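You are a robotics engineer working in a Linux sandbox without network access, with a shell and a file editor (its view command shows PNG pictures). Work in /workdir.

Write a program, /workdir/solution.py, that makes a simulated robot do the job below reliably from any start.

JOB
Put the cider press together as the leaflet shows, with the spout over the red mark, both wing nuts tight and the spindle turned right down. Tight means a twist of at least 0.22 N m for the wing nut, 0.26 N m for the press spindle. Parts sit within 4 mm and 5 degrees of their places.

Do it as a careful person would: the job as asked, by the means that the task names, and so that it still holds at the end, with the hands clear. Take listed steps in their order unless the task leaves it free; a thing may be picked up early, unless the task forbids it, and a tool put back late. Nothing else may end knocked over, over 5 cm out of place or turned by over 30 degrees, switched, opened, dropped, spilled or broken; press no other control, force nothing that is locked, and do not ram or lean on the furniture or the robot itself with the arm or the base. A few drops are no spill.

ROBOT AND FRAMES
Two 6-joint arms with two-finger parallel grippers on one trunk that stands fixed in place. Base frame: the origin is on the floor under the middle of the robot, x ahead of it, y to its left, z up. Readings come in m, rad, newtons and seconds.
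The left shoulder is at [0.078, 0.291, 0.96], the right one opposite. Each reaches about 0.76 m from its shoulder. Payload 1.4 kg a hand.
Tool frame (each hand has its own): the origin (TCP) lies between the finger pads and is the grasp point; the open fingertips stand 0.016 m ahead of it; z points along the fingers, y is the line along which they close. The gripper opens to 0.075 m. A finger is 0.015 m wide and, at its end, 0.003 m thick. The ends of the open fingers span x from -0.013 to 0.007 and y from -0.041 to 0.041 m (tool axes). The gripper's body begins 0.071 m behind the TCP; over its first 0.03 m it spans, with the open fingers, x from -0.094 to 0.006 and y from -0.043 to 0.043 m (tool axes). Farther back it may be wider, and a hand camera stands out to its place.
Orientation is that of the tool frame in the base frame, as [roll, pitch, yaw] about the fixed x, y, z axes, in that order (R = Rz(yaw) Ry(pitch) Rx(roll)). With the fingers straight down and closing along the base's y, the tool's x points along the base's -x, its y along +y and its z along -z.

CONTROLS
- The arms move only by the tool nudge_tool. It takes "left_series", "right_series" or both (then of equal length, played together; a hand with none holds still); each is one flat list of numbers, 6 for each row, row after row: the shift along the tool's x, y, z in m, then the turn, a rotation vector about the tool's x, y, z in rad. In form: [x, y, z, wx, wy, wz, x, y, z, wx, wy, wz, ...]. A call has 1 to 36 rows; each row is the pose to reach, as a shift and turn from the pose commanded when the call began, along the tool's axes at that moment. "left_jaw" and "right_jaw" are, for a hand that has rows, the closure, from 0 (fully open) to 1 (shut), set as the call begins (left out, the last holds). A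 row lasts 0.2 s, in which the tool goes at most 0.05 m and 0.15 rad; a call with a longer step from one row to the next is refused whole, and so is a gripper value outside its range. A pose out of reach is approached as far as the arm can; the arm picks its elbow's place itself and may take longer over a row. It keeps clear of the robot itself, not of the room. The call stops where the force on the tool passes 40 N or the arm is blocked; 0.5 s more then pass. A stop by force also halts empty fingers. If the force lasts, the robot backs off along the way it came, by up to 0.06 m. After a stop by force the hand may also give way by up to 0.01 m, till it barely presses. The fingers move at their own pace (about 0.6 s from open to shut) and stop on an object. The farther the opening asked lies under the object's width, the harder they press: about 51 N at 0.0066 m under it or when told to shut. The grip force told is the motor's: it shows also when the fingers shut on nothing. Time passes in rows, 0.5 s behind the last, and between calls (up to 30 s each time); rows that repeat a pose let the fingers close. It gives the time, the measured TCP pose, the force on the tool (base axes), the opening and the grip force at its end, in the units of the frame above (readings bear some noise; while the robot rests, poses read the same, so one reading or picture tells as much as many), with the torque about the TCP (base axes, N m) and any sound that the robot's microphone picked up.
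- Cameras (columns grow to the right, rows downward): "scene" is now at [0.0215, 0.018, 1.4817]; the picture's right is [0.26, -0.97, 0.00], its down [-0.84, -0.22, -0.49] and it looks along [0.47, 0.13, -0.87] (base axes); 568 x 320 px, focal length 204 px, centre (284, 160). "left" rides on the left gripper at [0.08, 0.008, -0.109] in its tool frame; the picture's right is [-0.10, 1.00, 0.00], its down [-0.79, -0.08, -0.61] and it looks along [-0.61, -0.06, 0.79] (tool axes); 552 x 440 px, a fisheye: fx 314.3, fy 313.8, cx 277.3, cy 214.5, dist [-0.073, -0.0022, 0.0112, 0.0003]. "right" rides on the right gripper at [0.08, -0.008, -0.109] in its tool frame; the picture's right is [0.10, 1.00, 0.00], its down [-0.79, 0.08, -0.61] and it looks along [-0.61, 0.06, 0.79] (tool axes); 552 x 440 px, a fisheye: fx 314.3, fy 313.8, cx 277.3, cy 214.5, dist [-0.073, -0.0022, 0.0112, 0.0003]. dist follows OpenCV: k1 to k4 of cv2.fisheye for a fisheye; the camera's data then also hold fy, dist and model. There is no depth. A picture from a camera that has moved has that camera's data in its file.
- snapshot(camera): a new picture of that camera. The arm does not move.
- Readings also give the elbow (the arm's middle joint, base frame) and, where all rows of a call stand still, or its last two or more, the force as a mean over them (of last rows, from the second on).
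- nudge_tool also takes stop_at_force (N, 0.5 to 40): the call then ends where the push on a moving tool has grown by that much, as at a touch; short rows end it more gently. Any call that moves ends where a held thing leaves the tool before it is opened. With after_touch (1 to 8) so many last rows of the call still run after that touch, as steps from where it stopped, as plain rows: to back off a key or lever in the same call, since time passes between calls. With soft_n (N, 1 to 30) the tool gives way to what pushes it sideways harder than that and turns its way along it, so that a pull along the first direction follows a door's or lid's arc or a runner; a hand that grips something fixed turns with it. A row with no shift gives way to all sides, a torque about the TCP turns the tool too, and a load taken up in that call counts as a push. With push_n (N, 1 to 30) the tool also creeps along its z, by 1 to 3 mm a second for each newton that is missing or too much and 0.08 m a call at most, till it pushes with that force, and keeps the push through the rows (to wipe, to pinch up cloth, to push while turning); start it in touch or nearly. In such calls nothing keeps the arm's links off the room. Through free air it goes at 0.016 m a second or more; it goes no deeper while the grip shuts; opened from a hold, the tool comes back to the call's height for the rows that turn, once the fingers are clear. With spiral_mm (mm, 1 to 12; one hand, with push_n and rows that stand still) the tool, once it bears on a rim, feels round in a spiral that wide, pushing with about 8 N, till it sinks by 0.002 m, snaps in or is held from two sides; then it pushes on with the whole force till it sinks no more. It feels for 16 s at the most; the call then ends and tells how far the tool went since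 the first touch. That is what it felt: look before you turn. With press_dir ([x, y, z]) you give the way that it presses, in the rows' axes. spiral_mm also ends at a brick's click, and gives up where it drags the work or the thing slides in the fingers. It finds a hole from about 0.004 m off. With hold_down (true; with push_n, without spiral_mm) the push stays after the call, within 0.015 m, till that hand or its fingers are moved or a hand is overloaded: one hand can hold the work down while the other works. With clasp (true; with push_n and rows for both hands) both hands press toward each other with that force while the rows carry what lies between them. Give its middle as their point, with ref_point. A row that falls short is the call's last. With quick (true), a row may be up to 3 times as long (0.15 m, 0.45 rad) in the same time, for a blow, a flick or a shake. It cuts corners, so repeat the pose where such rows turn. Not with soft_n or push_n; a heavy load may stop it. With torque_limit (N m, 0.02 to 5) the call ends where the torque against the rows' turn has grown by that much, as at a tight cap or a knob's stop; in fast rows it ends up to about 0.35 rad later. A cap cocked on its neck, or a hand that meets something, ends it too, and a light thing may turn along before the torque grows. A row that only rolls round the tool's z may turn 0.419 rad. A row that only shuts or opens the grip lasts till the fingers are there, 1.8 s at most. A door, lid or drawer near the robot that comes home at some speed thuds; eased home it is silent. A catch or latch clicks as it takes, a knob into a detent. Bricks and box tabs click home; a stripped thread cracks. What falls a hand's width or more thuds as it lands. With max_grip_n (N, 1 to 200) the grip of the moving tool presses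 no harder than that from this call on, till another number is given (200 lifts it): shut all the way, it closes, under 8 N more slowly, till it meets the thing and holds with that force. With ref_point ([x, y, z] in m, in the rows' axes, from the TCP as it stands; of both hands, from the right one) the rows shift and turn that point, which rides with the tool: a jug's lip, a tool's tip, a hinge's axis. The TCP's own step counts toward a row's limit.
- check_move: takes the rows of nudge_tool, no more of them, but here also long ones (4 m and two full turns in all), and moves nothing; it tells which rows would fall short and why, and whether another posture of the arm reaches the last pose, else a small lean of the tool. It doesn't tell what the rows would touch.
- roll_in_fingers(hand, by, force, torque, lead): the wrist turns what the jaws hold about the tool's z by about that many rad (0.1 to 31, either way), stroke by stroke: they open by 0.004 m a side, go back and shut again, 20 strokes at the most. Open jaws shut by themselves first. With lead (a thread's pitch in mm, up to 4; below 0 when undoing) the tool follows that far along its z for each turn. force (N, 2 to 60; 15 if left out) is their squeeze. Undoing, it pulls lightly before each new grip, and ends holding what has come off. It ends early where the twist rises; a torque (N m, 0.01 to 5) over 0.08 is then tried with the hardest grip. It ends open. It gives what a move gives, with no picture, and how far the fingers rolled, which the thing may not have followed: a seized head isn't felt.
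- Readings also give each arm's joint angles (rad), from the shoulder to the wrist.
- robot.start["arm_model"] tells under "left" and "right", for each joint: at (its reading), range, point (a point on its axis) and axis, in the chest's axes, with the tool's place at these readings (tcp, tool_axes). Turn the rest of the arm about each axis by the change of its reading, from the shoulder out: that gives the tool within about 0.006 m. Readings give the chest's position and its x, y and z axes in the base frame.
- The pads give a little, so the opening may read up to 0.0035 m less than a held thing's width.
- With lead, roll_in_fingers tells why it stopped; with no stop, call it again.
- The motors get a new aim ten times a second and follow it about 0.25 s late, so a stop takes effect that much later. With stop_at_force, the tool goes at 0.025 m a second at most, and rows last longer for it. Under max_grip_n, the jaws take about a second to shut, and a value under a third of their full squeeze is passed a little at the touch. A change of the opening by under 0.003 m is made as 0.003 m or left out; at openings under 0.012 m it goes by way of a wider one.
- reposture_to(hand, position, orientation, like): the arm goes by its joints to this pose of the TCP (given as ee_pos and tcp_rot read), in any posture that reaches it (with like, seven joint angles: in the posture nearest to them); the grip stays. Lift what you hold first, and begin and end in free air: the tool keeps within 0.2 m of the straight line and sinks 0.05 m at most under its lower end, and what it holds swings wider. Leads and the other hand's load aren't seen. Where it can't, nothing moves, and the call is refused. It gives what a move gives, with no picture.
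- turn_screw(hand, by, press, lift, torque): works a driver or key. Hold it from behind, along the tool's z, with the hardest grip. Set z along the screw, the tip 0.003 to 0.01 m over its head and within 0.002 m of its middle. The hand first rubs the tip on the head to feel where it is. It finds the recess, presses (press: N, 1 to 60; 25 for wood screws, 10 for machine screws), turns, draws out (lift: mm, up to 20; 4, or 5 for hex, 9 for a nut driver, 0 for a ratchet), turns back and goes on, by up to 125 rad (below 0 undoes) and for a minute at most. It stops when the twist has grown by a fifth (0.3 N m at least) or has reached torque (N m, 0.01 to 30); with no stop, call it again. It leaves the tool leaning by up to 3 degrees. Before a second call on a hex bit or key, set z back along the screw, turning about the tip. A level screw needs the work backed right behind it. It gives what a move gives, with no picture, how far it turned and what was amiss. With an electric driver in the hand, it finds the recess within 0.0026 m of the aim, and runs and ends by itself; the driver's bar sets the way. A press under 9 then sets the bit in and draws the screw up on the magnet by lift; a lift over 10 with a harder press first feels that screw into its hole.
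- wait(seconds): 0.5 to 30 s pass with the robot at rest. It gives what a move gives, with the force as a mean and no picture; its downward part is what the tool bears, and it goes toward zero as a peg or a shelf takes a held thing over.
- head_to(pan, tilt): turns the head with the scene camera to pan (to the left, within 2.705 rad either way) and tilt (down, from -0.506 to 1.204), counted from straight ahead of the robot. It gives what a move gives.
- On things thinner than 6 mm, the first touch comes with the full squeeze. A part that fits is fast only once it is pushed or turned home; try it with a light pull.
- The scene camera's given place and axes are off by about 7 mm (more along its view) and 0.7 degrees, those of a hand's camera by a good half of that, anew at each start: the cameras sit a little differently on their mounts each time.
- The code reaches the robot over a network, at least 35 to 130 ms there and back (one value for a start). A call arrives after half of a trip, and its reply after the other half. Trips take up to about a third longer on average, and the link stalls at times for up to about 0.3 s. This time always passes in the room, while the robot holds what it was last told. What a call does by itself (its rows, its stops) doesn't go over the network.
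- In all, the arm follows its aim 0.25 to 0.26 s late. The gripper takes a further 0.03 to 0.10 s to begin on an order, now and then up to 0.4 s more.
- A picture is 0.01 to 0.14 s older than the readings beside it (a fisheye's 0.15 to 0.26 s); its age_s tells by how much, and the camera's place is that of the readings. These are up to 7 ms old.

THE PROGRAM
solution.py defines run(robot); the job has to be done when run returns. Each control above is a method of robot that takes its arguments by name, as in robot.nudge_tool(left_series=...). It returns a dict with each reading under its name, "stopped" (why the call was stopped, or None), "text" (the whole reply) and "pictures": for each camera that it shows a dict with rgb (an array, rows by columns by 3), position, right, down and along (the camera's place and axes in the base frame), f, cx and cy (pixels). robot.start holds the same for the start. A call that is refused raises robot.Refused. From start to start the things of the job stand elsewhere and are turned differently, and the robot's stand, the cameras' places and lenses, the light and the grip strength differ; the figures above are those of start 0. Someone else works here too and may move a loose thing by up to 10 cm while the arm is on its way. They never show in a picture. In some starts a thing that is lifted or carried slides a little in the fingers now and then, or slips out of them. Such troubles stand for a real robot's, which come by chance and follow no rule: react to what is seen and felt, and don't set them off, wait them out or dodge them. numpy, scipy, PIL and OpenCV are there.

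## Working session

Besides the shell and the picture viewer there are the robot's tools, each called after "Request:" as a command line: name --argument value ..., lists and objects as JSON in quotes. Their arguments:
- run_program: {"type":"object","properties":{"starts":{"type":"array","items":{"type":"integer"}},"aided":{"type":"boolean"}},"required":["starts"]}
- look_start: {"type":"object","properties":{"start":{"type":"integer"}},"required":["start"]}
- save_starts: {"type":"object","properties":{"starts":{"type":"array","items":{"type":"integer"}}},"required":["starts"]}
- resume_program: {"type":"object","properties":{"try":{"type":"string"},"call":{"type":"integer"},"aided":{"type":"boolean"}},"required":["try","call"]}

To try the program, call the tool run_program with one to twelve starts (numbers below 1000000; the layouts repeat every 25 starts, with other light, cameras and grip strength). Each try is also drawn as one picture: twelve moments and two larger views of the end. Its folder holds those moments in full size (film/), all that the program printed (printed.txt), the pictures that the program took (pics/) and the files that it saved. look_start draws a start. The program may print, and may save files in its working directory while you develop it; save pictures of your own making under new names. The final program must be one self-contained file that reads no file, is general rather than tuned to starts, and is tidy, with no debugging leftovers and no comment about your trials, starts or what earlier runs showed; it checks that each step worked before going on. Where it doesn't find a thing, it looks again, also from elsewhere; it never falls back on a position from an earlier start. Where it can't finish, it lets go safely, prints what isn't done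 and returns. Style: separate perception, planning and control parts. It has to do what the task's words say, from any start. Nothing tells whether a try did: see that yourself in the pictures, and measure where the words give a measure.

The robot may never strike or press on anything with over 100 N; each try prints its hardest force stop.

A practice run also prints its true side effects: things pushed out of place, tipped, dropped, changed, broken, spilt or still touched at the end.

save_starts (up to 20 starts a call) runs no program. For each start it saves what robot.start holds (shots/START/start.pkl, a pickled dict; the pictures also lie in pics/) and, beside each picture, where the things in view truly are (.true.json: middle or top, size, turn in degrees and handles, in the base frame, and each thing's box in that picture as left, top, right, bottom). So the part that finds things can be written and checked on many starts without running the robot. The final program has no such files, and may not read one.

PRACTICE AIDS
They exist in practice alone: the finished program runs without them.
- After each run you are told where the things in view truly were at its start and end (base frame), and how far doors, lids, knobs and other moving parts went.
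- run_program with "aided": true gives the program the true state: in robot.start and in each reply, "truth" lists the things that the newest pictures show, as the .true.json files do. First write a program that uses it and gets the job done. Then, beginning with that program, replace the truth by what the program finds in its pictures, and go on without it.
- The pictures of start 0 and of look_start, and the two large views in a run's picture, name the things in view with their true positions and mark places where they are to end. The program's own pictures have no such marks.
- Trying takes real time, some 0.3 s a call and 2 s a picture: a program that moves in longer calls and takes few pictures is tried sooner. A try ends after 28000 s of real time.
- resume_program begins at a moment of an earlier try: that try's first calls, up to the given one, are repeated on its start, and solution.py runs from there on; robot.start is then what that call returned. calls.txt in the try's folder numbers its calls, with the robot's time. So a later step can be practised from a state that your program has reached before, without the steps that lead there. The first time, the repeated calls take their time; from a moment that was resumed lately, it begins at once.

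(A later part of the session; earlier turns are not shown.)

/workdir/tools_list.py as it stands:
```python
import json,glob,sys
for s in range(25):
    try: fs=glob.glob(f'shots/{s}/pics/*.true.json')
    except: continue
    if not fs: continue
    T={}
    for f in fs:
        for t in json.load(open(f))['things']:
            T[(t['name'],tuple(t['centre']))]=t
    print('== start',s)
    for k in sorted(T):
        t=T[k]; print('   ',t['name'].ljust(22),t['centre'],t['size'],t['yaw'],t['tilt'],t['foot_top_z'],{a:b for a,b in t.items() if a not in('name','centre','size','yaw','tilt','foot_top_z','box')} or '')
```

```bash
cd /workdir; python3 tools_list.py | sed -n '/== start 20/,$p'; mkdir -p view; python3 -c "
import cv2,numpy as np,pickle
ims=[]
for s in range(25):
    d=pickle.load(open(f'shots/{s}/start.pkl','rb'))
    im=d['pictures']['scene']['rgb'][:,:,::-1].copy()
    cv2.putText(im,str(s),(5,25),0,0.8,(0,255,255),2)
    ims.append(im)
    print(s,d['left_ee_pos'],d['right_ee_pos'],d['head pan, tilt'],d['pictures']['scene']['f'],d['pictures']['left']['f'],d['chest position'])
for k in range(0,25,9):
    g=ims[k:k+9]
    while len(g)<9: g.append(np.zeros_like(ims[0]))
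    cv2.imwrite(f'view/sc{k}.png',np.vstack([np.hstack(g[i:i+3]) for i in (0,3,6)]))
"
```

```text
== start 20
    basket of apple pulp   [0.61, 0.366, 0.785] [0.112, 0.112, 0.09] -35.0 0 [0.74, 0.83] 
    cross beam             [0.211, 0.139, 0.749] [0.24, 0.032, 0.018] 100.0 0 [0.74, 0.758] 
    half-round board       [0.431, -0.162, 0.756] [0.091, 0.045, 0.032] 103.0 0 [0.74, 0.772] 
    half-round board       [0.457, -0.047, 0.756] [0.091, 0.045, 0.032] -44.0 0 [0.74, 0.772] 
    juice pan              [0.396, 0.541, 0.752] [0.156, 0.188, 0.024] -30.0 0 [0.74, 0.764] 
    press block            [0.322, 0.02, 0.751] [0.044, 0.072, 0.022] 35.0 0 [0.74, 0.762] 
    press frame            [0.355, 0.245, 0.844] [0.25, 0.176, 0.208] -90.0 0 [0.74, 0.948] 
    press spindle          [0.513, 0.174, 0.751] [0.076, 0.026, 0.082] -109.0 84 [0.733, 0.768] 
    spindle rest           [0.513, 0.108, 0.757] [0.09, 0.06, 0.034] -105.0 0 [0.74, 0.774] 
    thrust pad             [0.281, -0.069, 0.751] [0.03, 0.03, 0.022] -18.0 0 [0.74, 0.762] 
    wing nut               [0.19, -0.069, 0.75] [0.04, 0.018, 0.02] 50.0 0 [0.74, 0.76] 
    wing nut               [0.339, -0.083, 0.75] [0.04, 0.018, 0.02] -112.0 0 [0.74, 0.76] 
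== start 21
    basket of apple pulp   [0.655, 0.267, 0.785] [0.112, 0.112, 0.09] -54.0 0 [0.74, 0.83] 
    cross beam             [0.531, -0.137, 0.749] [0.24, 0.032, 0.018] 6.0 0 [0.74, 0.758] 
    half-round board       [0.427, -0.296, 0.756] [0.091, 0.045, 0.032] -134.0 0 [0.74, 0.772] 
    half-round board       [0.581, -0.238, 0.756] [0.091, 0.045, 0.032] -25.0 0 [0.74, 0.772] 
    juice pan              [0.411, 0.329, 0.752] [0.156, 0.188, 0.024] -84.0 0 [0.74, 0.764] 
    press block            [0.56, -0.386, 0.751] [0.044, 0.072, 0.022] -97.0 0 [0.74, 0.762] 
    press frame            [0.461, 0.074, 0.844] [0.25, 0.176, 0.208] -91.0 0 [0.74, 0.948] 
    press spindle          [0.62, 0.094, 0.751] [0.076, 0.026, 0.082] 146.0 84 [0.726, 0.775] 
    spindle rest           [0.6, 0.012, 0.757] [0.09, 0.06, 0.034] -95.0 0 [0.74, 0.774] 
    thrust pad             [0.332, -0.106, 0.751] [0.03, 0.03, 0.022] 51.0 0 [0.74, 0.762] 
    wing nut               [0.323, -0.317, 0.75] [0.04, 0.018, 0.02] -24.0 0 [0.74, 0.76] 
    wing nut               [0.502, -0.316, 0.75] [0.04, 0.018, 0.02] 89.0 0 [0.74, 0.76] 
== start 22
    basket of apple pulp   [0.645, 0.261, 0.785] [0.112, 0.112, 0.09] 30.0 0 [0.74, 0.83] 
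    cross beam             [0.471, -0.062, 0.749] [0.24, 0.032, 0.018] 12.0 0 [0.74, 0.758] 
    half-round board       [0.583, -0.309, 0.756] [0.091, 0.045, 0.032] -56.0 0 [0.74, 0.772] 
    half-round board       [0.635, -0.163, 0.756] [0.091, 0.045, 0.032] 1.0 0 [0.74, 0.772] 
    juice pan              [0.438, 0.423, 0.752] [0.156, 0.188, 0.024] -82.0 0 [0.74, 0.764] 
    press block            [0.299, 0.034, 0.751] [0.044, 0.072, 0.022] -67.0 0 [0.74, 0.762] 
    press frame            [0.46, 0.16, 0.844] [0.25, 0.176, 0.208] -91.0 0 [0.74, 0.948] 
    press spindle          [0.641, 0.122, 0.751] [0.076, 0.026, 0.082] 99.0 84 [0.729, 0.772] 
    spindle rest           [0.635, 0.067, 0.757] [0.09, 0.06, 0.034] -79.0 0 [0.74, 0.774] 
    thrust pad             [0.336, -0.348, 0.751] [0.03, 0.03, 0.022] -118.0 0 [0.74, 0.762] 
    wing nut               [0.374, -0.213, 0.75] [0.04, 0.018, 0.02] -161.0 0 [0.74, 0.76] 
    wing nut               [0.379, -0.16, 0.75] [0.04, 0.018, 0.02] -123.0 0 [0.74, 0.76] 
== start 23
    basket of apple pulp   [0.712, 0.209, 0.785] [0.112, 0.112, 0.09] 134.0 0 [0.74, 0.83] 
    cross beam             [0.409, -0.05, 0.749] [0.24, 0.032, 0.018] 0.0 0 [0.74, 0.758] 
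    half-round board       [0.316, 0.242, 0.756] [0.091, 0.045, 0.032] -114.0 0 [0.74, 0.772] 
    half-round board       [0.382, -0.114, 0.756] [0.091, 0.045, 0.032] -3.0 0 [0.74, 0.772] 
    juice pan              [0.407, 0.439, 0.752] [0.156, 0.188, 0.024] -127.0 0 [0.74, 0.764] 
    press block            [0.641, -0.26, 0.751] [0.044, 0.072, 0.022] 169.0 0 [0.74, 0.762] 
    press frame            [0.463, 0.13, 0.844] [0.25, 0.176, 0.208] -93.0 0 [0.74, 0.948] 
    press spindle          [0.624, -0.07, 0.751] [0.076, 0.026, 0.082] -124.0 84 [0.733, 0.768] 
    spindle rest           [0.608, 0.065, 0.757] [0.09, 0.06, 0.034] -90.0 0 [0.74, 0.774] 
    thrust pad             [0.405, -0.19, 0.751] [0.03, 0.03, 0.022] 41.0 0 [0.74, 0.762] 
    wing nut               [0.542, -0.317, 0.75] [0.04, 0.018, 0.02] 131.0 0 [0.74, 0.76] 
    wing nut               [0.571, -0.206, 0.75] [0.04, 0.018, 0.02] -82.0 0 [0.74, 0.76] 
== start 24
    basket of apple pulp   [0.581, 0.438, 0.785] [0.112, 0.112, 0.09] -103.0 0 [0.74, 0.83] 
    cross beam             [0.411, 0.072, 0.749] [0.24, 0.032, 0.018] -3.0 0 [0.74, 0.758] 
    half-round board       [0.249, -0.18, 0.756] [0.091, 0.045, 0.032] -39.0 0 [0.74, 0.772] 
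    half-round board       [0.5, -0.14, 0.756] [0.091, 0.045, 0.032] 65.0 0 [0.74, 0.772] 
    juice pan              [0.3, 0.579, 0.752] [0.156, 0.188, 0.024] -34.0 0 [0.74, 0.764] 
    press block            [0.556, -0.025, 0.751] [0.044, 0.072, 0.022] -12.0 0 [0.74, 0.762] 
    press frame            [0.339, 0.25, 0.844] [0.25, 0.176, 0.208] -87.0 0 [0.74, 0.948] 
    press spindle          [0.528, 0.285, 0.751] [0.076, 0.026, 0.082] 124.0 84 [0.733, 0.768] 
    spindle rest           [0.508, 0.165, 0.757] [0.09, 0.06, 0.034] -90.0 0 [0.74, 0.774] 
    thrust pad             [0.215, -0.064, 0.751] [0.03, 0.03, 0.022] 6.0 0 [0.74, 0.762] 
    wing nut               [0.213, 0.063, 0.75] [0.04, 0.018, 0.02] 148.0 0 [0.74, 0.76] 
    wing nut               [0.263, -0.006, 0.75] [0.04, 0.018, 0.02] 4.0 0 [0.74, 0.76] 
0 [0.2983, 0.1494, 0.9706] [0.2569, -0.4694, 0.9696] [0.26, 1.058] 204.4 314.3 [0.0002, -0.0, 0.9598]
1 [0.2486, 0.476, 0.9691] [0.2717, -0.4458, 0.9981] [0.038, 1.096] 227.9 314.3 [0.0002, 0.0001, 0.9602]
2 [0.2591, 0.4598, 0.989] [0.262, -0.4634, 0.9692] [0.042, 0.923] 205.3 314.3 [0.0, -0.0, 0.9601]
3 [0.2324, 0.494, 0.9702] [0.285, -0.4278, 0.9704] [0.428, 0.976] 242.0 314.3 [-0.0, 0.0001, 0.9599]
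4 [0.2277, 0.4948, 1.02] [0.3077, -0.2995, 1.0205] [0.162, 1.052] 259.8 314.3 [0.0, -0.0, 0.96]
5 [0.2949, 0.1558, 1.0173] [0.3038, -0.1389, 0.9708] [0.269, 1.045] 242.8 314.3 [0.0, -0.0, 0.9599]
6 [0.236, 0.4878, 0.9705] [0.2812, -0.4316, 0.969] [0.183, 1.012] 253.2 314.3 [-0.0001, 0.0001, 0.96]
7 [0.3345, 0.2549, 0.9696] [0.3199, -0.0983, 0.97] [0.417, 1.093] 216.8 314.3 [-0.0002, -0.0, 0.9598]
8 [0.292, 0.1611, 1.0025] [0.2734, -0.4439, 1.0194] [0.201, 1.157] 247.7 314.3 [0.0, -0.0, 0.96]
9 [0.3133, 0.2422, 0.9695] [0.2838, -0.4244, 0.9678] [0.099, 1.068] 233.8 314.3 [0.0001, 0.0001, 0.96]
10 [0.3016, 0.1454, 0.9697] [0.2726, -0.4492, 0.969] [0.168, 1.072] 242.4 314.3 [-0.0001, 0.0001, 0.9602]
11 [0.3088, 0.1272, 0.9982] [0.2588, -0.4609, 0.9986] [0.265, 1.052] 243.2 314.3 [-0.0, -0.0001, 0.9601]
12 [0.3422, 0.1985, 0.9696] [0.3073, -0.1346, 0.9707] [0.429, 1.087] 198.5 314.3 [0.0002, -0.0001, 0.96]
13 [0.3162, 0.1065, 0.971] [0.2481, -0.4719, 1.0172] [0.272, 1.096] 261.2 314.3 [0.0, 0.0001, 0.9599]
14 [0.3045, 0.141, 0.9706] [0.3082, -0.1328, 0.9714] [-0.023, 1.124] 238.8 314.3 [0.0, -0.0002, 0.9599]
15 [0.3146, 0.2403, 0.9695] [0.2883, -0.4234, 0.9691] [0.298, 0.916] 207.8 314.3 [0.0001, -0.0, 0.9601]
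16 [0.2492, 0.4746, 0.9695] [0.3179, -0.1048, 0.9699] [0.274, 1.033] 194.9 314.3 [-0.0001, 0.0002, 0.9599]
17 [0.3004, 0.1443, 0.9698] [0.2631, -0.4602, 0.999] [0.279, 1.011] 209.3 314.3 [-0.0001, 0.0003, 0.96]
18 [0.3225, 0.0859, 0.9699] [0.2341, -0.4951, 1.0047] [0.112, 1.021] 240.5 314.3 [0.0001, 0.0, 0.96]
19 [0.3383, 0.2024, 0.971] [0.3157, -0.1082, 0.971] [0.307, 1.044] 250.6 314.3 [-0.0001, -0.0001, 0.96]
20 [0.3222, 0.2274, 0.9695] [0.2959, -0.4043, 0.9673] [0.169, 1.058] 232.0 314.3 [-0.0, -0.0002, 0.9599]
21 [0.318, 0.1054, 0.9697] [0.2551, -0.4719, 1.0015] [0.033, 1.012] 213.6 314.3 [-0.0001, -0.0002, 0.9601]
22 [0.3027, 0.139, 1.0071] [0.3096, -0.1261, 0.9695] [0.044, 1.033] 255.4 314.3 [-0.0001, 0.0001, 0.96]
23 [0.3467, 0.1878, 0.9698] [0.2719, -0.4475, 0.9686] [0.115, 1.019] 198.3 314.3 [-0.0, 0.0001, 0.96]
24 [0.1872, 0.5258, 0.9699] [0.2719, -0.029, 0.971] [-0.002, 1.15] 192.5 314.3 [-0.0, 0.0002, 0.96]
```

View /workdir/view/sc0.png

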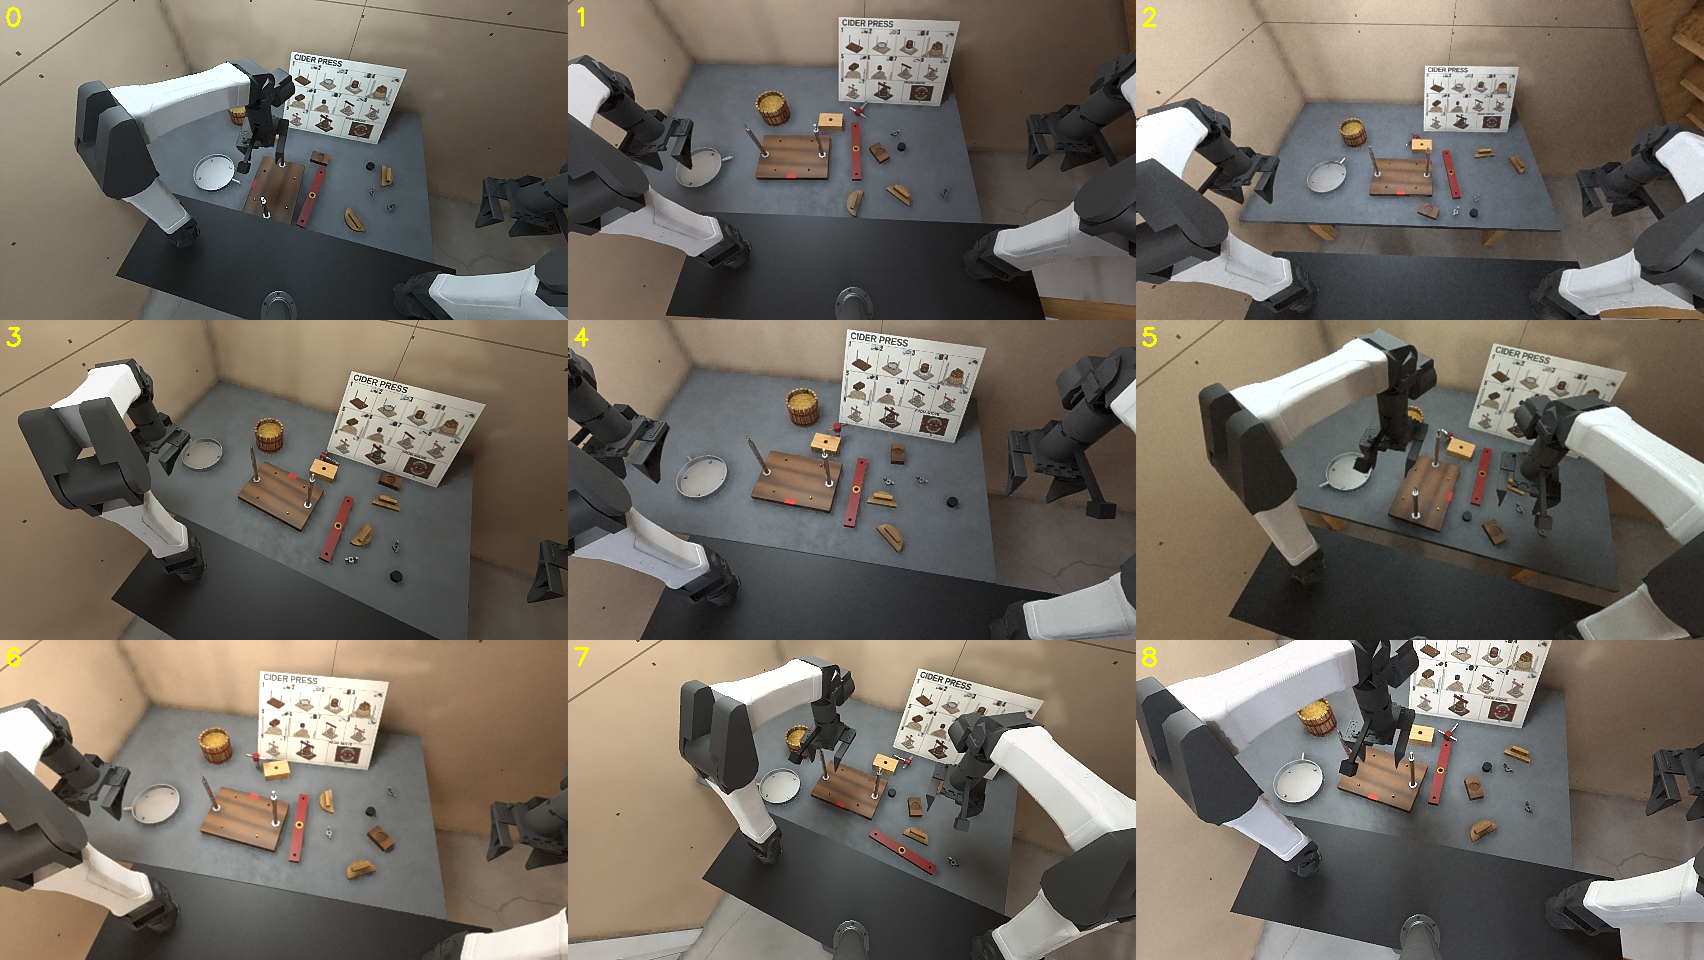

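View /workdir/view/sc9.png

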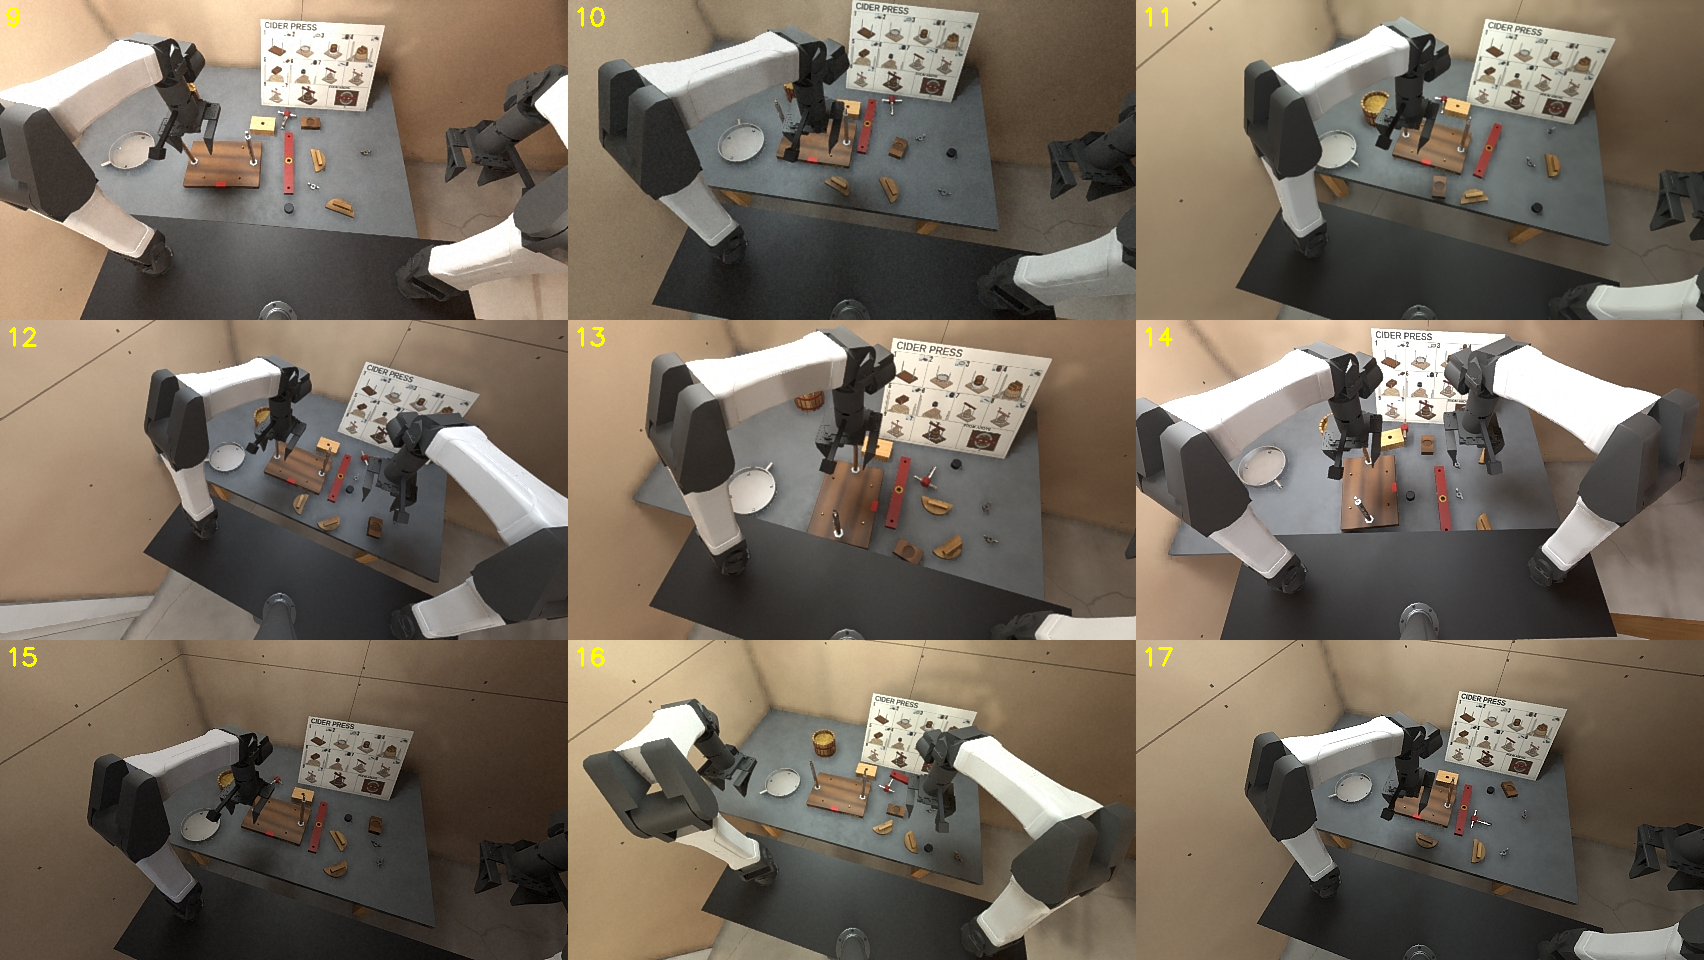

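View /workdir/view/sc18.png

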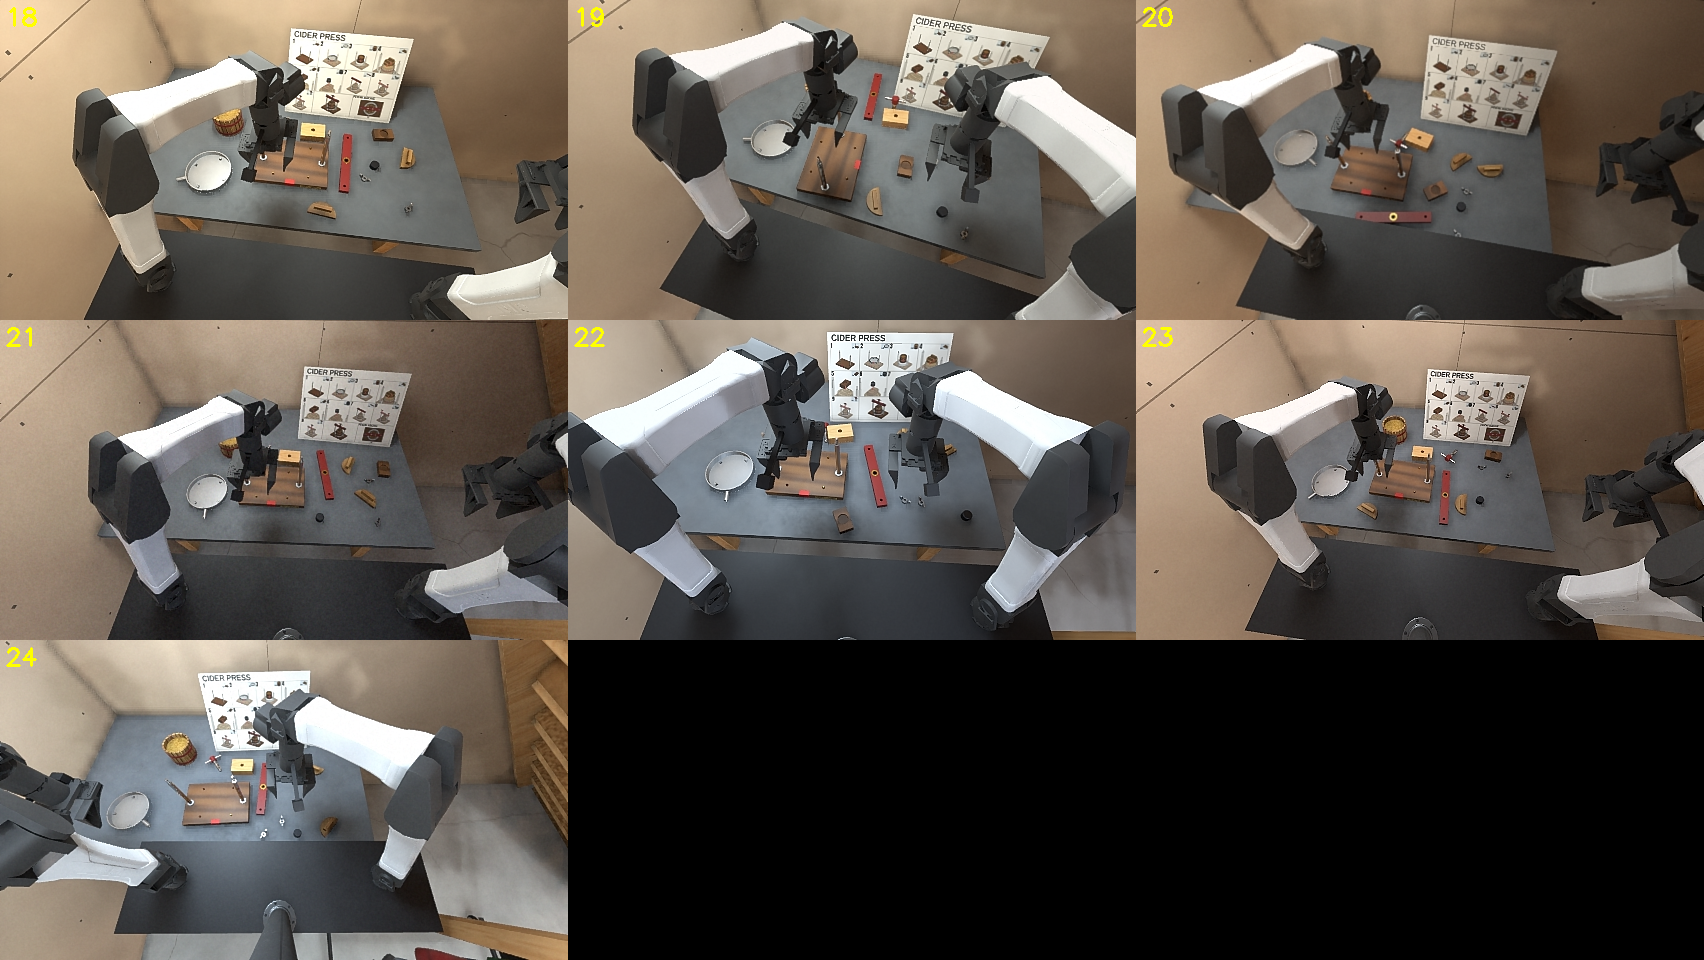

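```bash
cd /workdir; mkdir -p dev; cat > dev/kin.py <<'E'
import numpy as np
from scipy.spatial.transform import Rotation as Rot

def rotv(v): return Rot.from_rotvec(v).as_matrix()
def logr(R): return Rot.from_matrix(R).as_rotvec()
def pose(R=None,p=(0,0,0)):
    T=np.eye(4)
    if R is not None: T[:3,:3]=R
    T[:3,3]=p
    return T
def inv(T):
    return pose(T[:3,:3].T,-T[:3,:3].T@T[:3,3])
def Rz(a): return rotv([0,0,a])
def Ry(a): return rotv([0,a,0])
def Rx(a): return rotv([a,0,0])
DOWN=np.diag([-1.,1,-1])
J=[0,1,3,4,5,6]
class Kin:
    def __init__(s,start,side):
        m=start['arm_model'][side]
        C=np.array(start['chest axes']).T; c=np.array(start['chest position'])
        s.at=np.array(m['at'])[J]; s.rng=np.array(m['range'])[J]
        s.pt=np.array(m['point'])[J]@C.T+c
        ax=np.array(m['axis'])[J]@C.T; s.ax=ax/np.linalg.norm(ax,axis=1)[:,None]
        s.T0=pose(Rot.from_matrix(C@np.array(m['tool_axes']).T).as_matrix(),C@np.array(m['tcp'])+c)
    def fk(s,q,full=False):
        T=np.eye(4); pts=[];axs=[]
        for i in range(6):
            pts.append(T[:3,:3]@s.pt[i]+T[:3,3]); axs.append(T[:3,:3]@s.ax[i])
            R=rotv(s.ax[i]*(q[i]-s.at[i]))
            T=T@pose(R,s.pt[i]-R@s.pt[i])
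        T=T@s.T0
        return (T,np.array(pts),np.array(axs)) if full else T
    def ik(s,T,q0,it=40):
        q=np.array(q0,float)
        for _ in range(it):
            F,p,a=s.fk(q,True)
            e=np.r_[T[:3,3]-F[:3,3],0.2*logr(T[:3,:3]@F[:3,:3].T)]
            if np.abs(e).max()<1e-5: break
            Jm=np.vstack([np.cross(a,F[:3,3]-p).T,0.2*a.T])
            dq=np.linalg.solve(Jm.T@Jm+1e-5*np.eye(6),Jm.T@e)
            dq*=min(1,0.5/np.abs(dq).max())
            q=np.clip(q+dq,s.rng[:,0],s.rng[:,1])
        return q,np.linalg.norm(e)
E
cat > dev/ex_base.py <<'E'
import pickle
class Arm:
    def __init__(s,robot,side):
        s.r=robot; s.side=side; s.last=robot.start; s.cmd=s.meas(); s.kin=Kin(robot.start,side)
    def meas(s,d=None):
        d=d or s.last
        return pose(Rot.from_euler('xyz',d[s.side+'_tcp_rot']).as_matrix(),d[s.side+'_ee_pos'])
    def rows(s,T,step=0.04,rstep=0.12):
        D=inv(s.cmd)@T; w=logr(D[:3,:3])
        n=max(1,int(np.ceil(max(np.linalg.norm(D[:3,3])/step,np.linalg.norm(w)/rstep))))
        return [np.r_[D[:3,3],w]*(k/n) for k in range(1,n+1)]
    def go(s,T,hold=1,step=0.04,rstep=0.12,**kw):
        rows=s.rows(T,step,rstep); rows+=rows[-1:]*hold
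        if 'jaw' in kw: kw[s.side+'_jaw']=kw.pop('jaw')
        d=s.r.nudge_tool(**{s.side+'_series':[float(x) for r in rows for x in r]},**kw)
        s.last=d; s.cmd=T.copy()
        E=s.meas()
        print(s.side,'go',np.round(T[:3,3],3),'err mm',np.round(1000*(E[:3,3]-T[:3,3]),1),'deg',np.round(np.degrees(logr(E[:3,:3]@T[:3,:3].T)),2),'stop',d['stopped'],'F',d[s.side+'_force'],'pics',list(d.get('pictures',{})))
        return d
LOG=[]
def snap(robot,cam,tag=''):
    d=robot.snapshot(camera=cam)
    LOG.append((tag,cam,d))
    return d
def dump():
    pickle.dump(LOG,open('log.pkl','wb'))
E
cat > dev/ex1.py <<'E'
def run(robot):
    R=Arm(robot,'right'); L=Arm(robot,'left')
    # camera looks horizontally ahead when the fingers point 37 deg above... try pitches
    d=R.go(pose(DOWN,[0.35,-0.25,1.0])); print(d['text'])
    d=R.go(pose(Ry(-0.6)@DOWN,[0.52,-0.16,0.95]))
    d=snap(robot,'right'); print(d['text'])
    for y in (-0.05,-0.16,-0.27):
        for z in (0.98,0.88):
            R.go(pose(Ry(-0.5)@DOWN,[0.60,y,z]))
            snap(robot,'right')
    dump()
E
cat dev/kin.py dev/ex_base.py dev/ex1.py > solution.py
python3 - <<'E'
import sys,pickle,json; sys.path.insert(0,'/workdir/dev')
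from kin import *
d=pickle.load(open('/workdir/shots/0/start.pkl','rb'))
for side in ('left','right'):
    k=Kin(d,side)
    T,p,a=k.fk(np.zeros(6),True)
    np.set_printoptions(precision=4,suppress=True)
    print(T,p,a,k.rng,sep='\n')
E
```

```text
[[ 1.      0.0001 -0.0004  0.0644]
 [-0.0004 -0.     -1.      0.1337]
 [-0.0001  1.     -0.      1.5427]
 [ 0.      0.      0.      1.    ]]
[[ 0.0603  0.3     0.9189]
 [ 0.0803  0.2999  0.9598]
 [ 0.0803  0.2999  1.2238]
 [ 0.0204  0.3     1.4688]
 [-0.0191  0.3     1.5427]
 [ 0.0204  0.2647  1.5427]]
[[ 0.      0.     -1.    ]
 [ 0.0004  1.      0.    ]
 [ 0.0004  1.     -0.    ]
 [ 0.0004  1.     -0.    ]
 [-1.      0.0004  0.    ]
 [ 0.0004  1.      0.    ]]
[[-2.5831  3.0194]
 [-1.5359  2.0595]
 [ 0.0349  3.0543]
 [-1.5359  1.5359]
 [ 0.0349  3.1067]
 [-2.0595  2.0595]]
[[ 1.     -0.0001  0.0003  0.0642]
 [-0.0003 -0.0001  1.     -0.1337]
 [-0.0001 -1.     -0.0001  1.5427]
 [ 0.      0.      0.      1.    ]]
[[ 0.0601 -0.3     0.9189]
 [ 0.0801 -0.3     0.9598]
 [ 0.0801 -0.3     1.2238]
 [ 0.0202 -0.3     1.4688]
 [-0.0193 -0.3     1.5427]
 [ 0.0202 -0.2646  1.5428]]
[[ 0.      0.      1.    ]
 [ 0.0003  1.      0.    ]
 [ 0.0003  1.     -0.    ]
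 [ 0.0003  1.     -0.    ]
 [ 1.     -0.0003 -0.0001]
 [ 0.0003  1.     -0.    ]]
[[-2.5831  3.0194]
 [-1.5359  2.0595]
 [ 0.0349  3.0543]
 [-1.5359  1.5359]
 [ 0.0349  3.1067]
 [-2.0595  2.0595]]
```

```bash
cd /workdir; cat > dev/cam0.py <<'E'
import numpy as np
def ray(c,u,v):
    x=(np.asarray(u,float)-c['cx'])/c['f']; y=(np.asarray(v,float)-c['cy'])/c.get('fy',c['f'])
    if c.get('model')=='fisheye':
        rd=np.hypot(x,y)+1e-12; t=rd.copy(); k=c['dist']
        for _ in range(8):
            t2=t*t
            t=t-(t*(1+t2*(k[0]+t2*(k[1]+t2*(k[2]+t2*k[3]))))-rd)/(1+t2*(3*k[0]+t2*(5*k[1]+t2*(7*k[2]+t2*9*k[3]))))
        d=np.stack([np.sin(t)*x/rd,np.sin(t)*y/rd,np.cos(t)],-1)
    else:
        d=np.stack([x,y,np.ones_like(x)],-1); d/=np.linalg.norm(d,axis=-1,keepdims=True)
    return d@np.array([c['right'],c['down'],c['along']])
def onz(c,u,v,z):
    d=ray(c,u,v); return c['position']+d*((z-c['position'][2])/d[...,2])[...,None]
E
python3 - <<'E'
import sys,pickle,json; sys.path.insert(0,'/workdir/dev')
from cam0 import *
d=pickle.load(open('/workdir/shots/1/start.pkl','rb'))
c=d['pictures']['scene']
print(onz(c,np.array([271,378]),np.array([102,106]),0.74))
E
cat > dev/ex1.py <<'E'
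def run(robot):
    R=Arm(robot,'right'); L=Arm(robot,'left')
    d=R.go(pose(DOWN,[0.35,-0.25,1.0])); print(d['text'])
    d=R.go(pose(Ry(-1.0)@DOWN,[0.55,-0.16,0.95]))
    d=snap(robot,'right'); print(d['text'])
    for y in (-0.06,-0.17,-0.28):
        for x,z in ((0.68,0.97),(0.65,0.88)):
            R.go(pose(Ry(-0.9)@DOWN,[x,y,z]))
            snap(robot,'right')
    dump()
E
cat dev/kin.py dev/ex_base.py dev/ex1.py > solution.py
```

```text
[[ 0.67263836  0.08231214  0.74      ]
 [ 0.668287   -0.36325763  0.74      ]]
```

```bash
cd /workdir; sed -i 's/((0.68,0.97),(0.65,0.88))/((0.65,0.96),(0.61,0.86))/; s/(-0.06,-0.17,-0.28)/(-0.02,-0.14,-0.26)/' dev/ex1.py; cat dev/kin.py dev/ex_base.py dev/ex1.py > solution.py
```

```text
(no output)
```

Request:
run_program --starts '[1]' --aided true

```text
start 1: the program ran to its end; ended at 14 s after 15 calls; force stops 0; side effects: none; picture: runs/004_start1/film.png
truly, at the start (base frame, m): press frame middle [0.4, 0.233, 0.844], turned -88.0 degrees; juice pan middle [0.351, 0.551, 0.752], turned 26.0 degrees; basket of apple pulp middle [0.593, 0.341, 0.785], turned 11.0 degrees; half-round board middle [0.243, 0.014, 0.756], turned -16.0 degrees; half-round board middle [0.28, -0.145, 0.756], turned -128.0 degrees; press block middle [0.43, -0.074, 0.751], turned -56.0 degrees; thrust pad middle [0.459, -0.157, 0.751], turned 153.0 degrees; cross beam middle [0.44, 0.012, 0.749], turned 3.0 degrees; wing nut middle [0.283, -0.292, 0.75], turned -16.0 degrees; wing nut middle [0.521, -0.135, 0.75], turned -60.0 degrees; press spindle middle [0.639, -0.005, 0.752], turned -119.0 degrees
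truly, at the end (base frame, m): press frame middle [0.4, 0.233, 0.844], turned -88.0 degrees; juice pan middle [0.351, 0.551, 0.752], turned 26.0 degrees; basket of apple pulp middle [0.593, 0.341, 0.785], turned 11.0 degrees; half-round board middle [0.243, 0.014, 0.756], turned -16.0 degrees; half-round board middle [0.28, -0.145, 0.756], turned -128.0 degrees; press block middle [0.43, -0.074, 0.751], turned -56.0 degrees; thrust pad middle [0.459, -0.157, 0.751], turned 153.0 degrees; cross beam middle [0.44, 0.012, 0.749], turned 3.0 degrees; wing nut middle [0.283, -0.292, 0.75], turned -16.0 degrees; wing nut middle [0.521, -0.135, 0.75], turned -60.0 degrees; press spindle middle [0.639, -0.005, 0.752], turned -119.0 degrees; leaflet middle [0.769, -0.12, 0.873], turned -92.0 degrees; spindle rest middle [0.558, 0.115, 0.757], turned -90.0 degrees
right go [ 0.35 -0.25  1.  ] err mm [ 2.2  2.2 -0.3] deg [ 0.09 -0.06  0.26] stop None F [-4.7, -0.6, -2.8] pics []
time: 2.0
left_ee_pos: [0.2486, 0.4761, 0.9691]
left_tcp_rot: [3.133, -0.002, -3.138]
left_force: [-1.1, 0.2, 1.0]
left_moment: [0.0, -0.01, -0.01]
left_gripper_width: 0.0751
left_grasp_force: 0.1
left_joint angles: [-0.644, 0.072, 0.0, 1.794, 1.271, 1.58, -0.641]
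left_elbow: [0.0909, 0.3231, 1.223]
right_ee_pos: [0.3522, -0.2478, 0.9997]
right_tcp_rot: [3.14, 0.001, -3.137]
right_force: [-4.7, -0.6, -2.8]
right_moment: [0.07, -0.05, 0.06]
right_gripper_width: 0.0751
right_grasp_force: 0.0
right_joint angles: [0.154, 0.264, 0.0, 1.449, 1.428, 1.569, 0.148]
right_elbow: [0.1481, -0.2859, 1.215]
right joints allow a turn about the tool's z of: [1.92, -2.269]
chest position: [0.0002, 0.0001, 0.9602]
chest axes: [[1.0, 0.0, 0.0], [0.0, 1.0, 0.0], [0.0, 0.0, 1.0]]
head pan, tilt: [0.038, 1.096]
right go [ 0.55 -0.16  0.95] err mm [0.3 0.1 0. ] deg [0.27 0.11 0.15] stop None F [0.0, -0.7, 2.6] pics []
taken
right go [ 0.65 -0.02  0.96] err mm [-4.  -3.8  2.1] deg [ 0.02 -0.74  0.4 ] stop None F [-6.5, -4.7, -0.6] pics []
right go [ 0.61 -0.02  0.86] err mm [-5.2 -6.5 -3.1] deg [-0.52  0.17  0.35] stop None F [7.3, 4.5, -1.5] pics []
right go [ 0.65 -0.14  0.96] err mm [-3.1 -5.8 -1.7] deg [-0.06 -0.4  -0.39] stop None F [1.6, 0.1, -2.1] pics []
right go [ 0.61 -0.14  0.86] err mm [-5.1 -5.  -0.9] deg [-0.3  -0.17  0.34] stop None F [1.2, 1.0, -0.7] pics []
right go [ 0.65 -0.26  0.96] err mm [-1.7 -4.4  1. ] deg [-0.06 -0.74 -0.45] stop None F [-7.6, -1.0, -1.9] pics []
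right go [ 0.61 -0.26  0.86] err mm [-2.  -5.   1.9] deg [ 0.06 -0.23 -0.13] stop None F [0.7, -0.3, 2.1] pics []
```

```bash
cd /workdir; ls -R runs/004_start1 | head -60; cat runs/004_start1/calls.txt | cut -c1-200; python3 - <<'E'
import pickle
L=pickle.load(open('/workdir/runs/004_start1/log.pkl','rb'))
d=L[0][2]
for k,v in d.items():
    if k=='pictures':
        for c,p in v.items(): print(c,{a:(b if a!='rgb' else b.shape) for a,b in p.items()})
    else: print(k,':',str(v)[:600])
E
```

```text
runs/004_start1:
calls.txt
film
film.png
log.pkl
pics
printed.txt
solution.py

runs/004_start1/film:
00_0s.png
01_0s.png
02_6s.png
03_6s.png
04_6s.png
05_6s.png
06_13s.png
07_13s.png
08_13s.png
09_13s.png
10_14s.png
11_14s.png

runs/004_start1/pics:
000_left.json
000_left.png
000_right.json
000_right.png
000_scene.json
000_scene.png
003_right.json
003_right.png
006_right.json
006_right.png
008_right.json
008_right.png
010_right.json
010_right.png
012_right.json
012_right.png
015_right.json
015_right.png
017_right.json
017_right.png
1 2.0 s nudge_tool
2 4.6 s nudge_tool
3 4.6 s snapshot
4 6.2 s nudge_tool
5 6.3 s snapshot
6 7.7 s nudge_tool
7 7.7 s snapshot
8 9.5 s nudge_tool
9 9.6 s snapshot
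10 10.9 s nudge_tool
11 11.0 s snapshot
12 12.8 s nudge_tool
13 12.9 s snapshot
14 14.3 s nudge_tool
15 14.3 s snapshot
stopped : None
text : taken
taken : 
truth : [{'name': 'press frame', 'centre': [0.4, 0.233, 0.844], 'size': [0.25, 0.176, 0.208], 'yaw': -88.0, 'tilt': 0, 'foot_top_z': [0.74, 0.948]}, {'name': 'juice pan', 'centre': [0.351, 0.551, 0.752], 'size': [0.156, 0.188, 0.024], 'yaw': 26.0, 'tilt': 0, 'foot_top_z': [0.74, 0.764]}, {'name': 'basket of apple pulp', 'centre': [0.593, 0.341, 0.785], 'size': [0.112, 0.112, 0.09], 'yaw': 11.0, 'tilt': 0, 'foot_top_z': [0.74, 0.83]}, {'name': 'half-round board', 'centre': [0.243, 0.014, 0.756], 'size': [0.091, 0.045, 0.032], 'yaw': -16.0, 'tilt': 0, 'foot_top_z': [0.74, 0.772]}, {'name': 'half-round b
right {'position': array([ 0.4159, -0.1675,  0.9413]), 'right': array([-0.0541,  0.9957, -0.0756]), 'down': array([-0.0885,  0.0707,  0.9936]), 'along': array([0.9946, 0.0605, 0.0843]), 'f': 314.3, 'cx': 277.3, 'cy': 214.5, 'fy': 313.8, 'dist': array([-0.073 , -0.0022,  0.0112,  0.0003]), 'model': 'fisheye', 'age_s': 0.171, 'rgb': (440, 552, 3)}
```

```bash
cd /workdir; python3 - <<'E'
import pickle,cv2,numpy as np
L=pickle.load(open('/workdir/runs/004_start1/log.pkl','rb'))
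ims=[cv2.rotate(d['pictures']['right']['rgb'][:,:,::-1],cv2.ROTATE_180) for _,_,d in L]
cv2.imwrite('view/a.png',np.vstack([np.hstack(ims[1:7:2]),np.hstack(ims[2:7:2])]))
E
```

```text
(no output)
```

View /workdir/view/a.png

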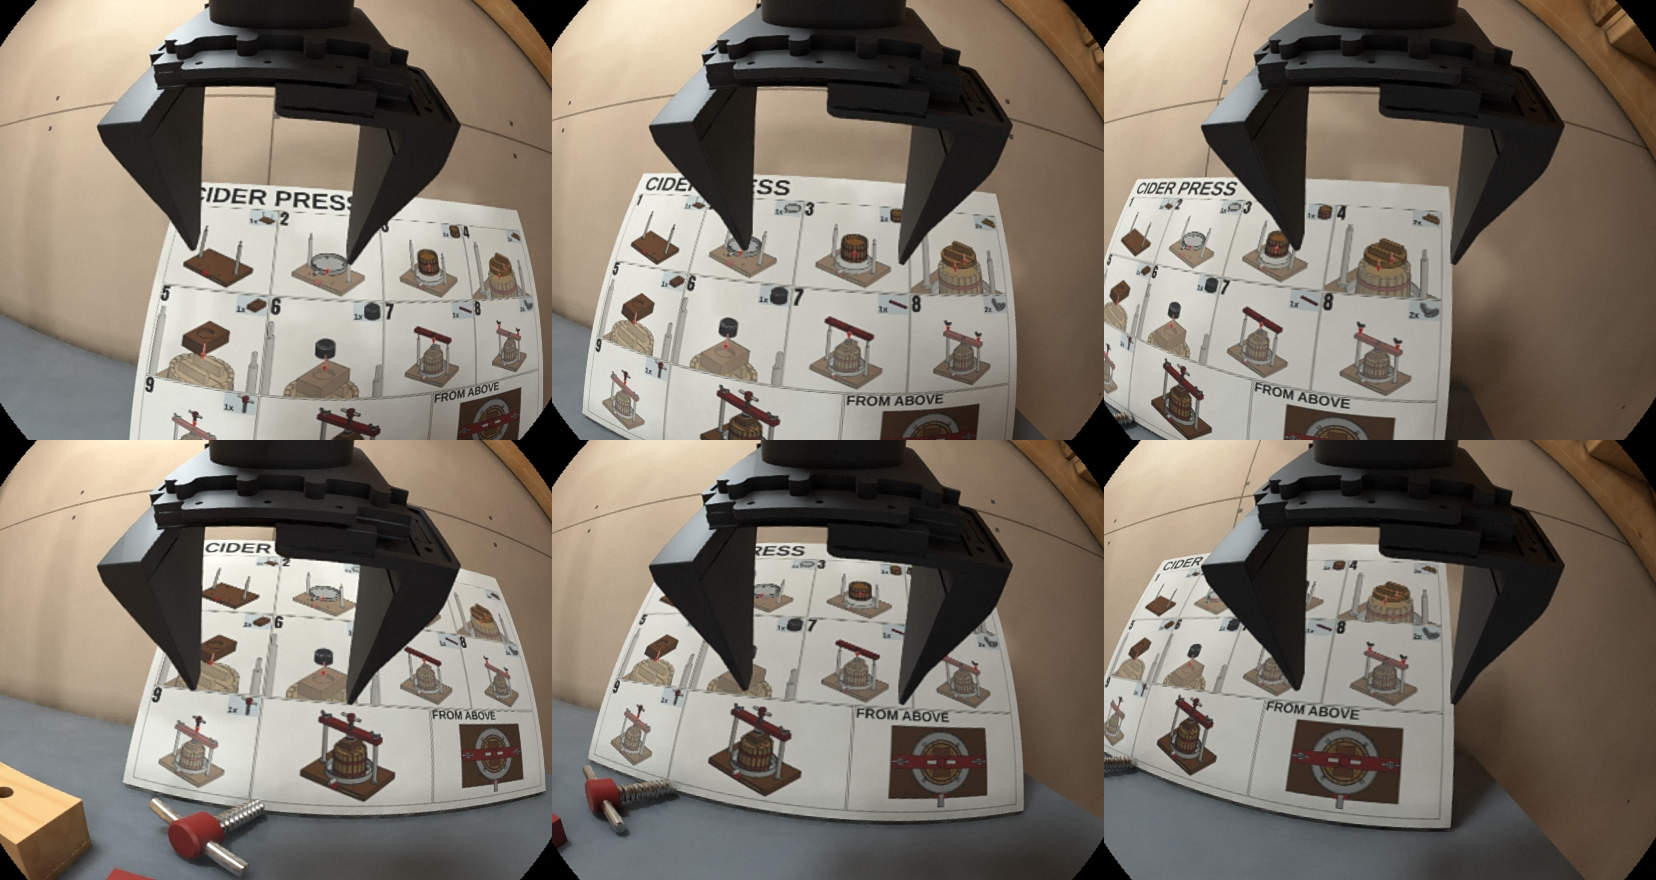

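```bash
cd /workdir; python3 - <<'E'
import cv2,numpy as np
a=cv2.imread('view/a.png')
def cr(x0,y0,x1,y1,s): return cv2.resize(a[y0:y1,x0:x1],(520,440),interpolation=cv2.INTER_CUBIC)
t=[cr(275,215,390,305,0),cr(1325,205,1445,305,0),cr(150,290,270,392,0),cr(265,300,390,405,0),cr(285,700,420,810,0),cr(1275,710,1410,820,0)]
cv2.imwrite('view/b.png',np.vstack([np.hstack(t[:3]),np.hstack(t[3:])]))
E
```

```text
(no output)
```

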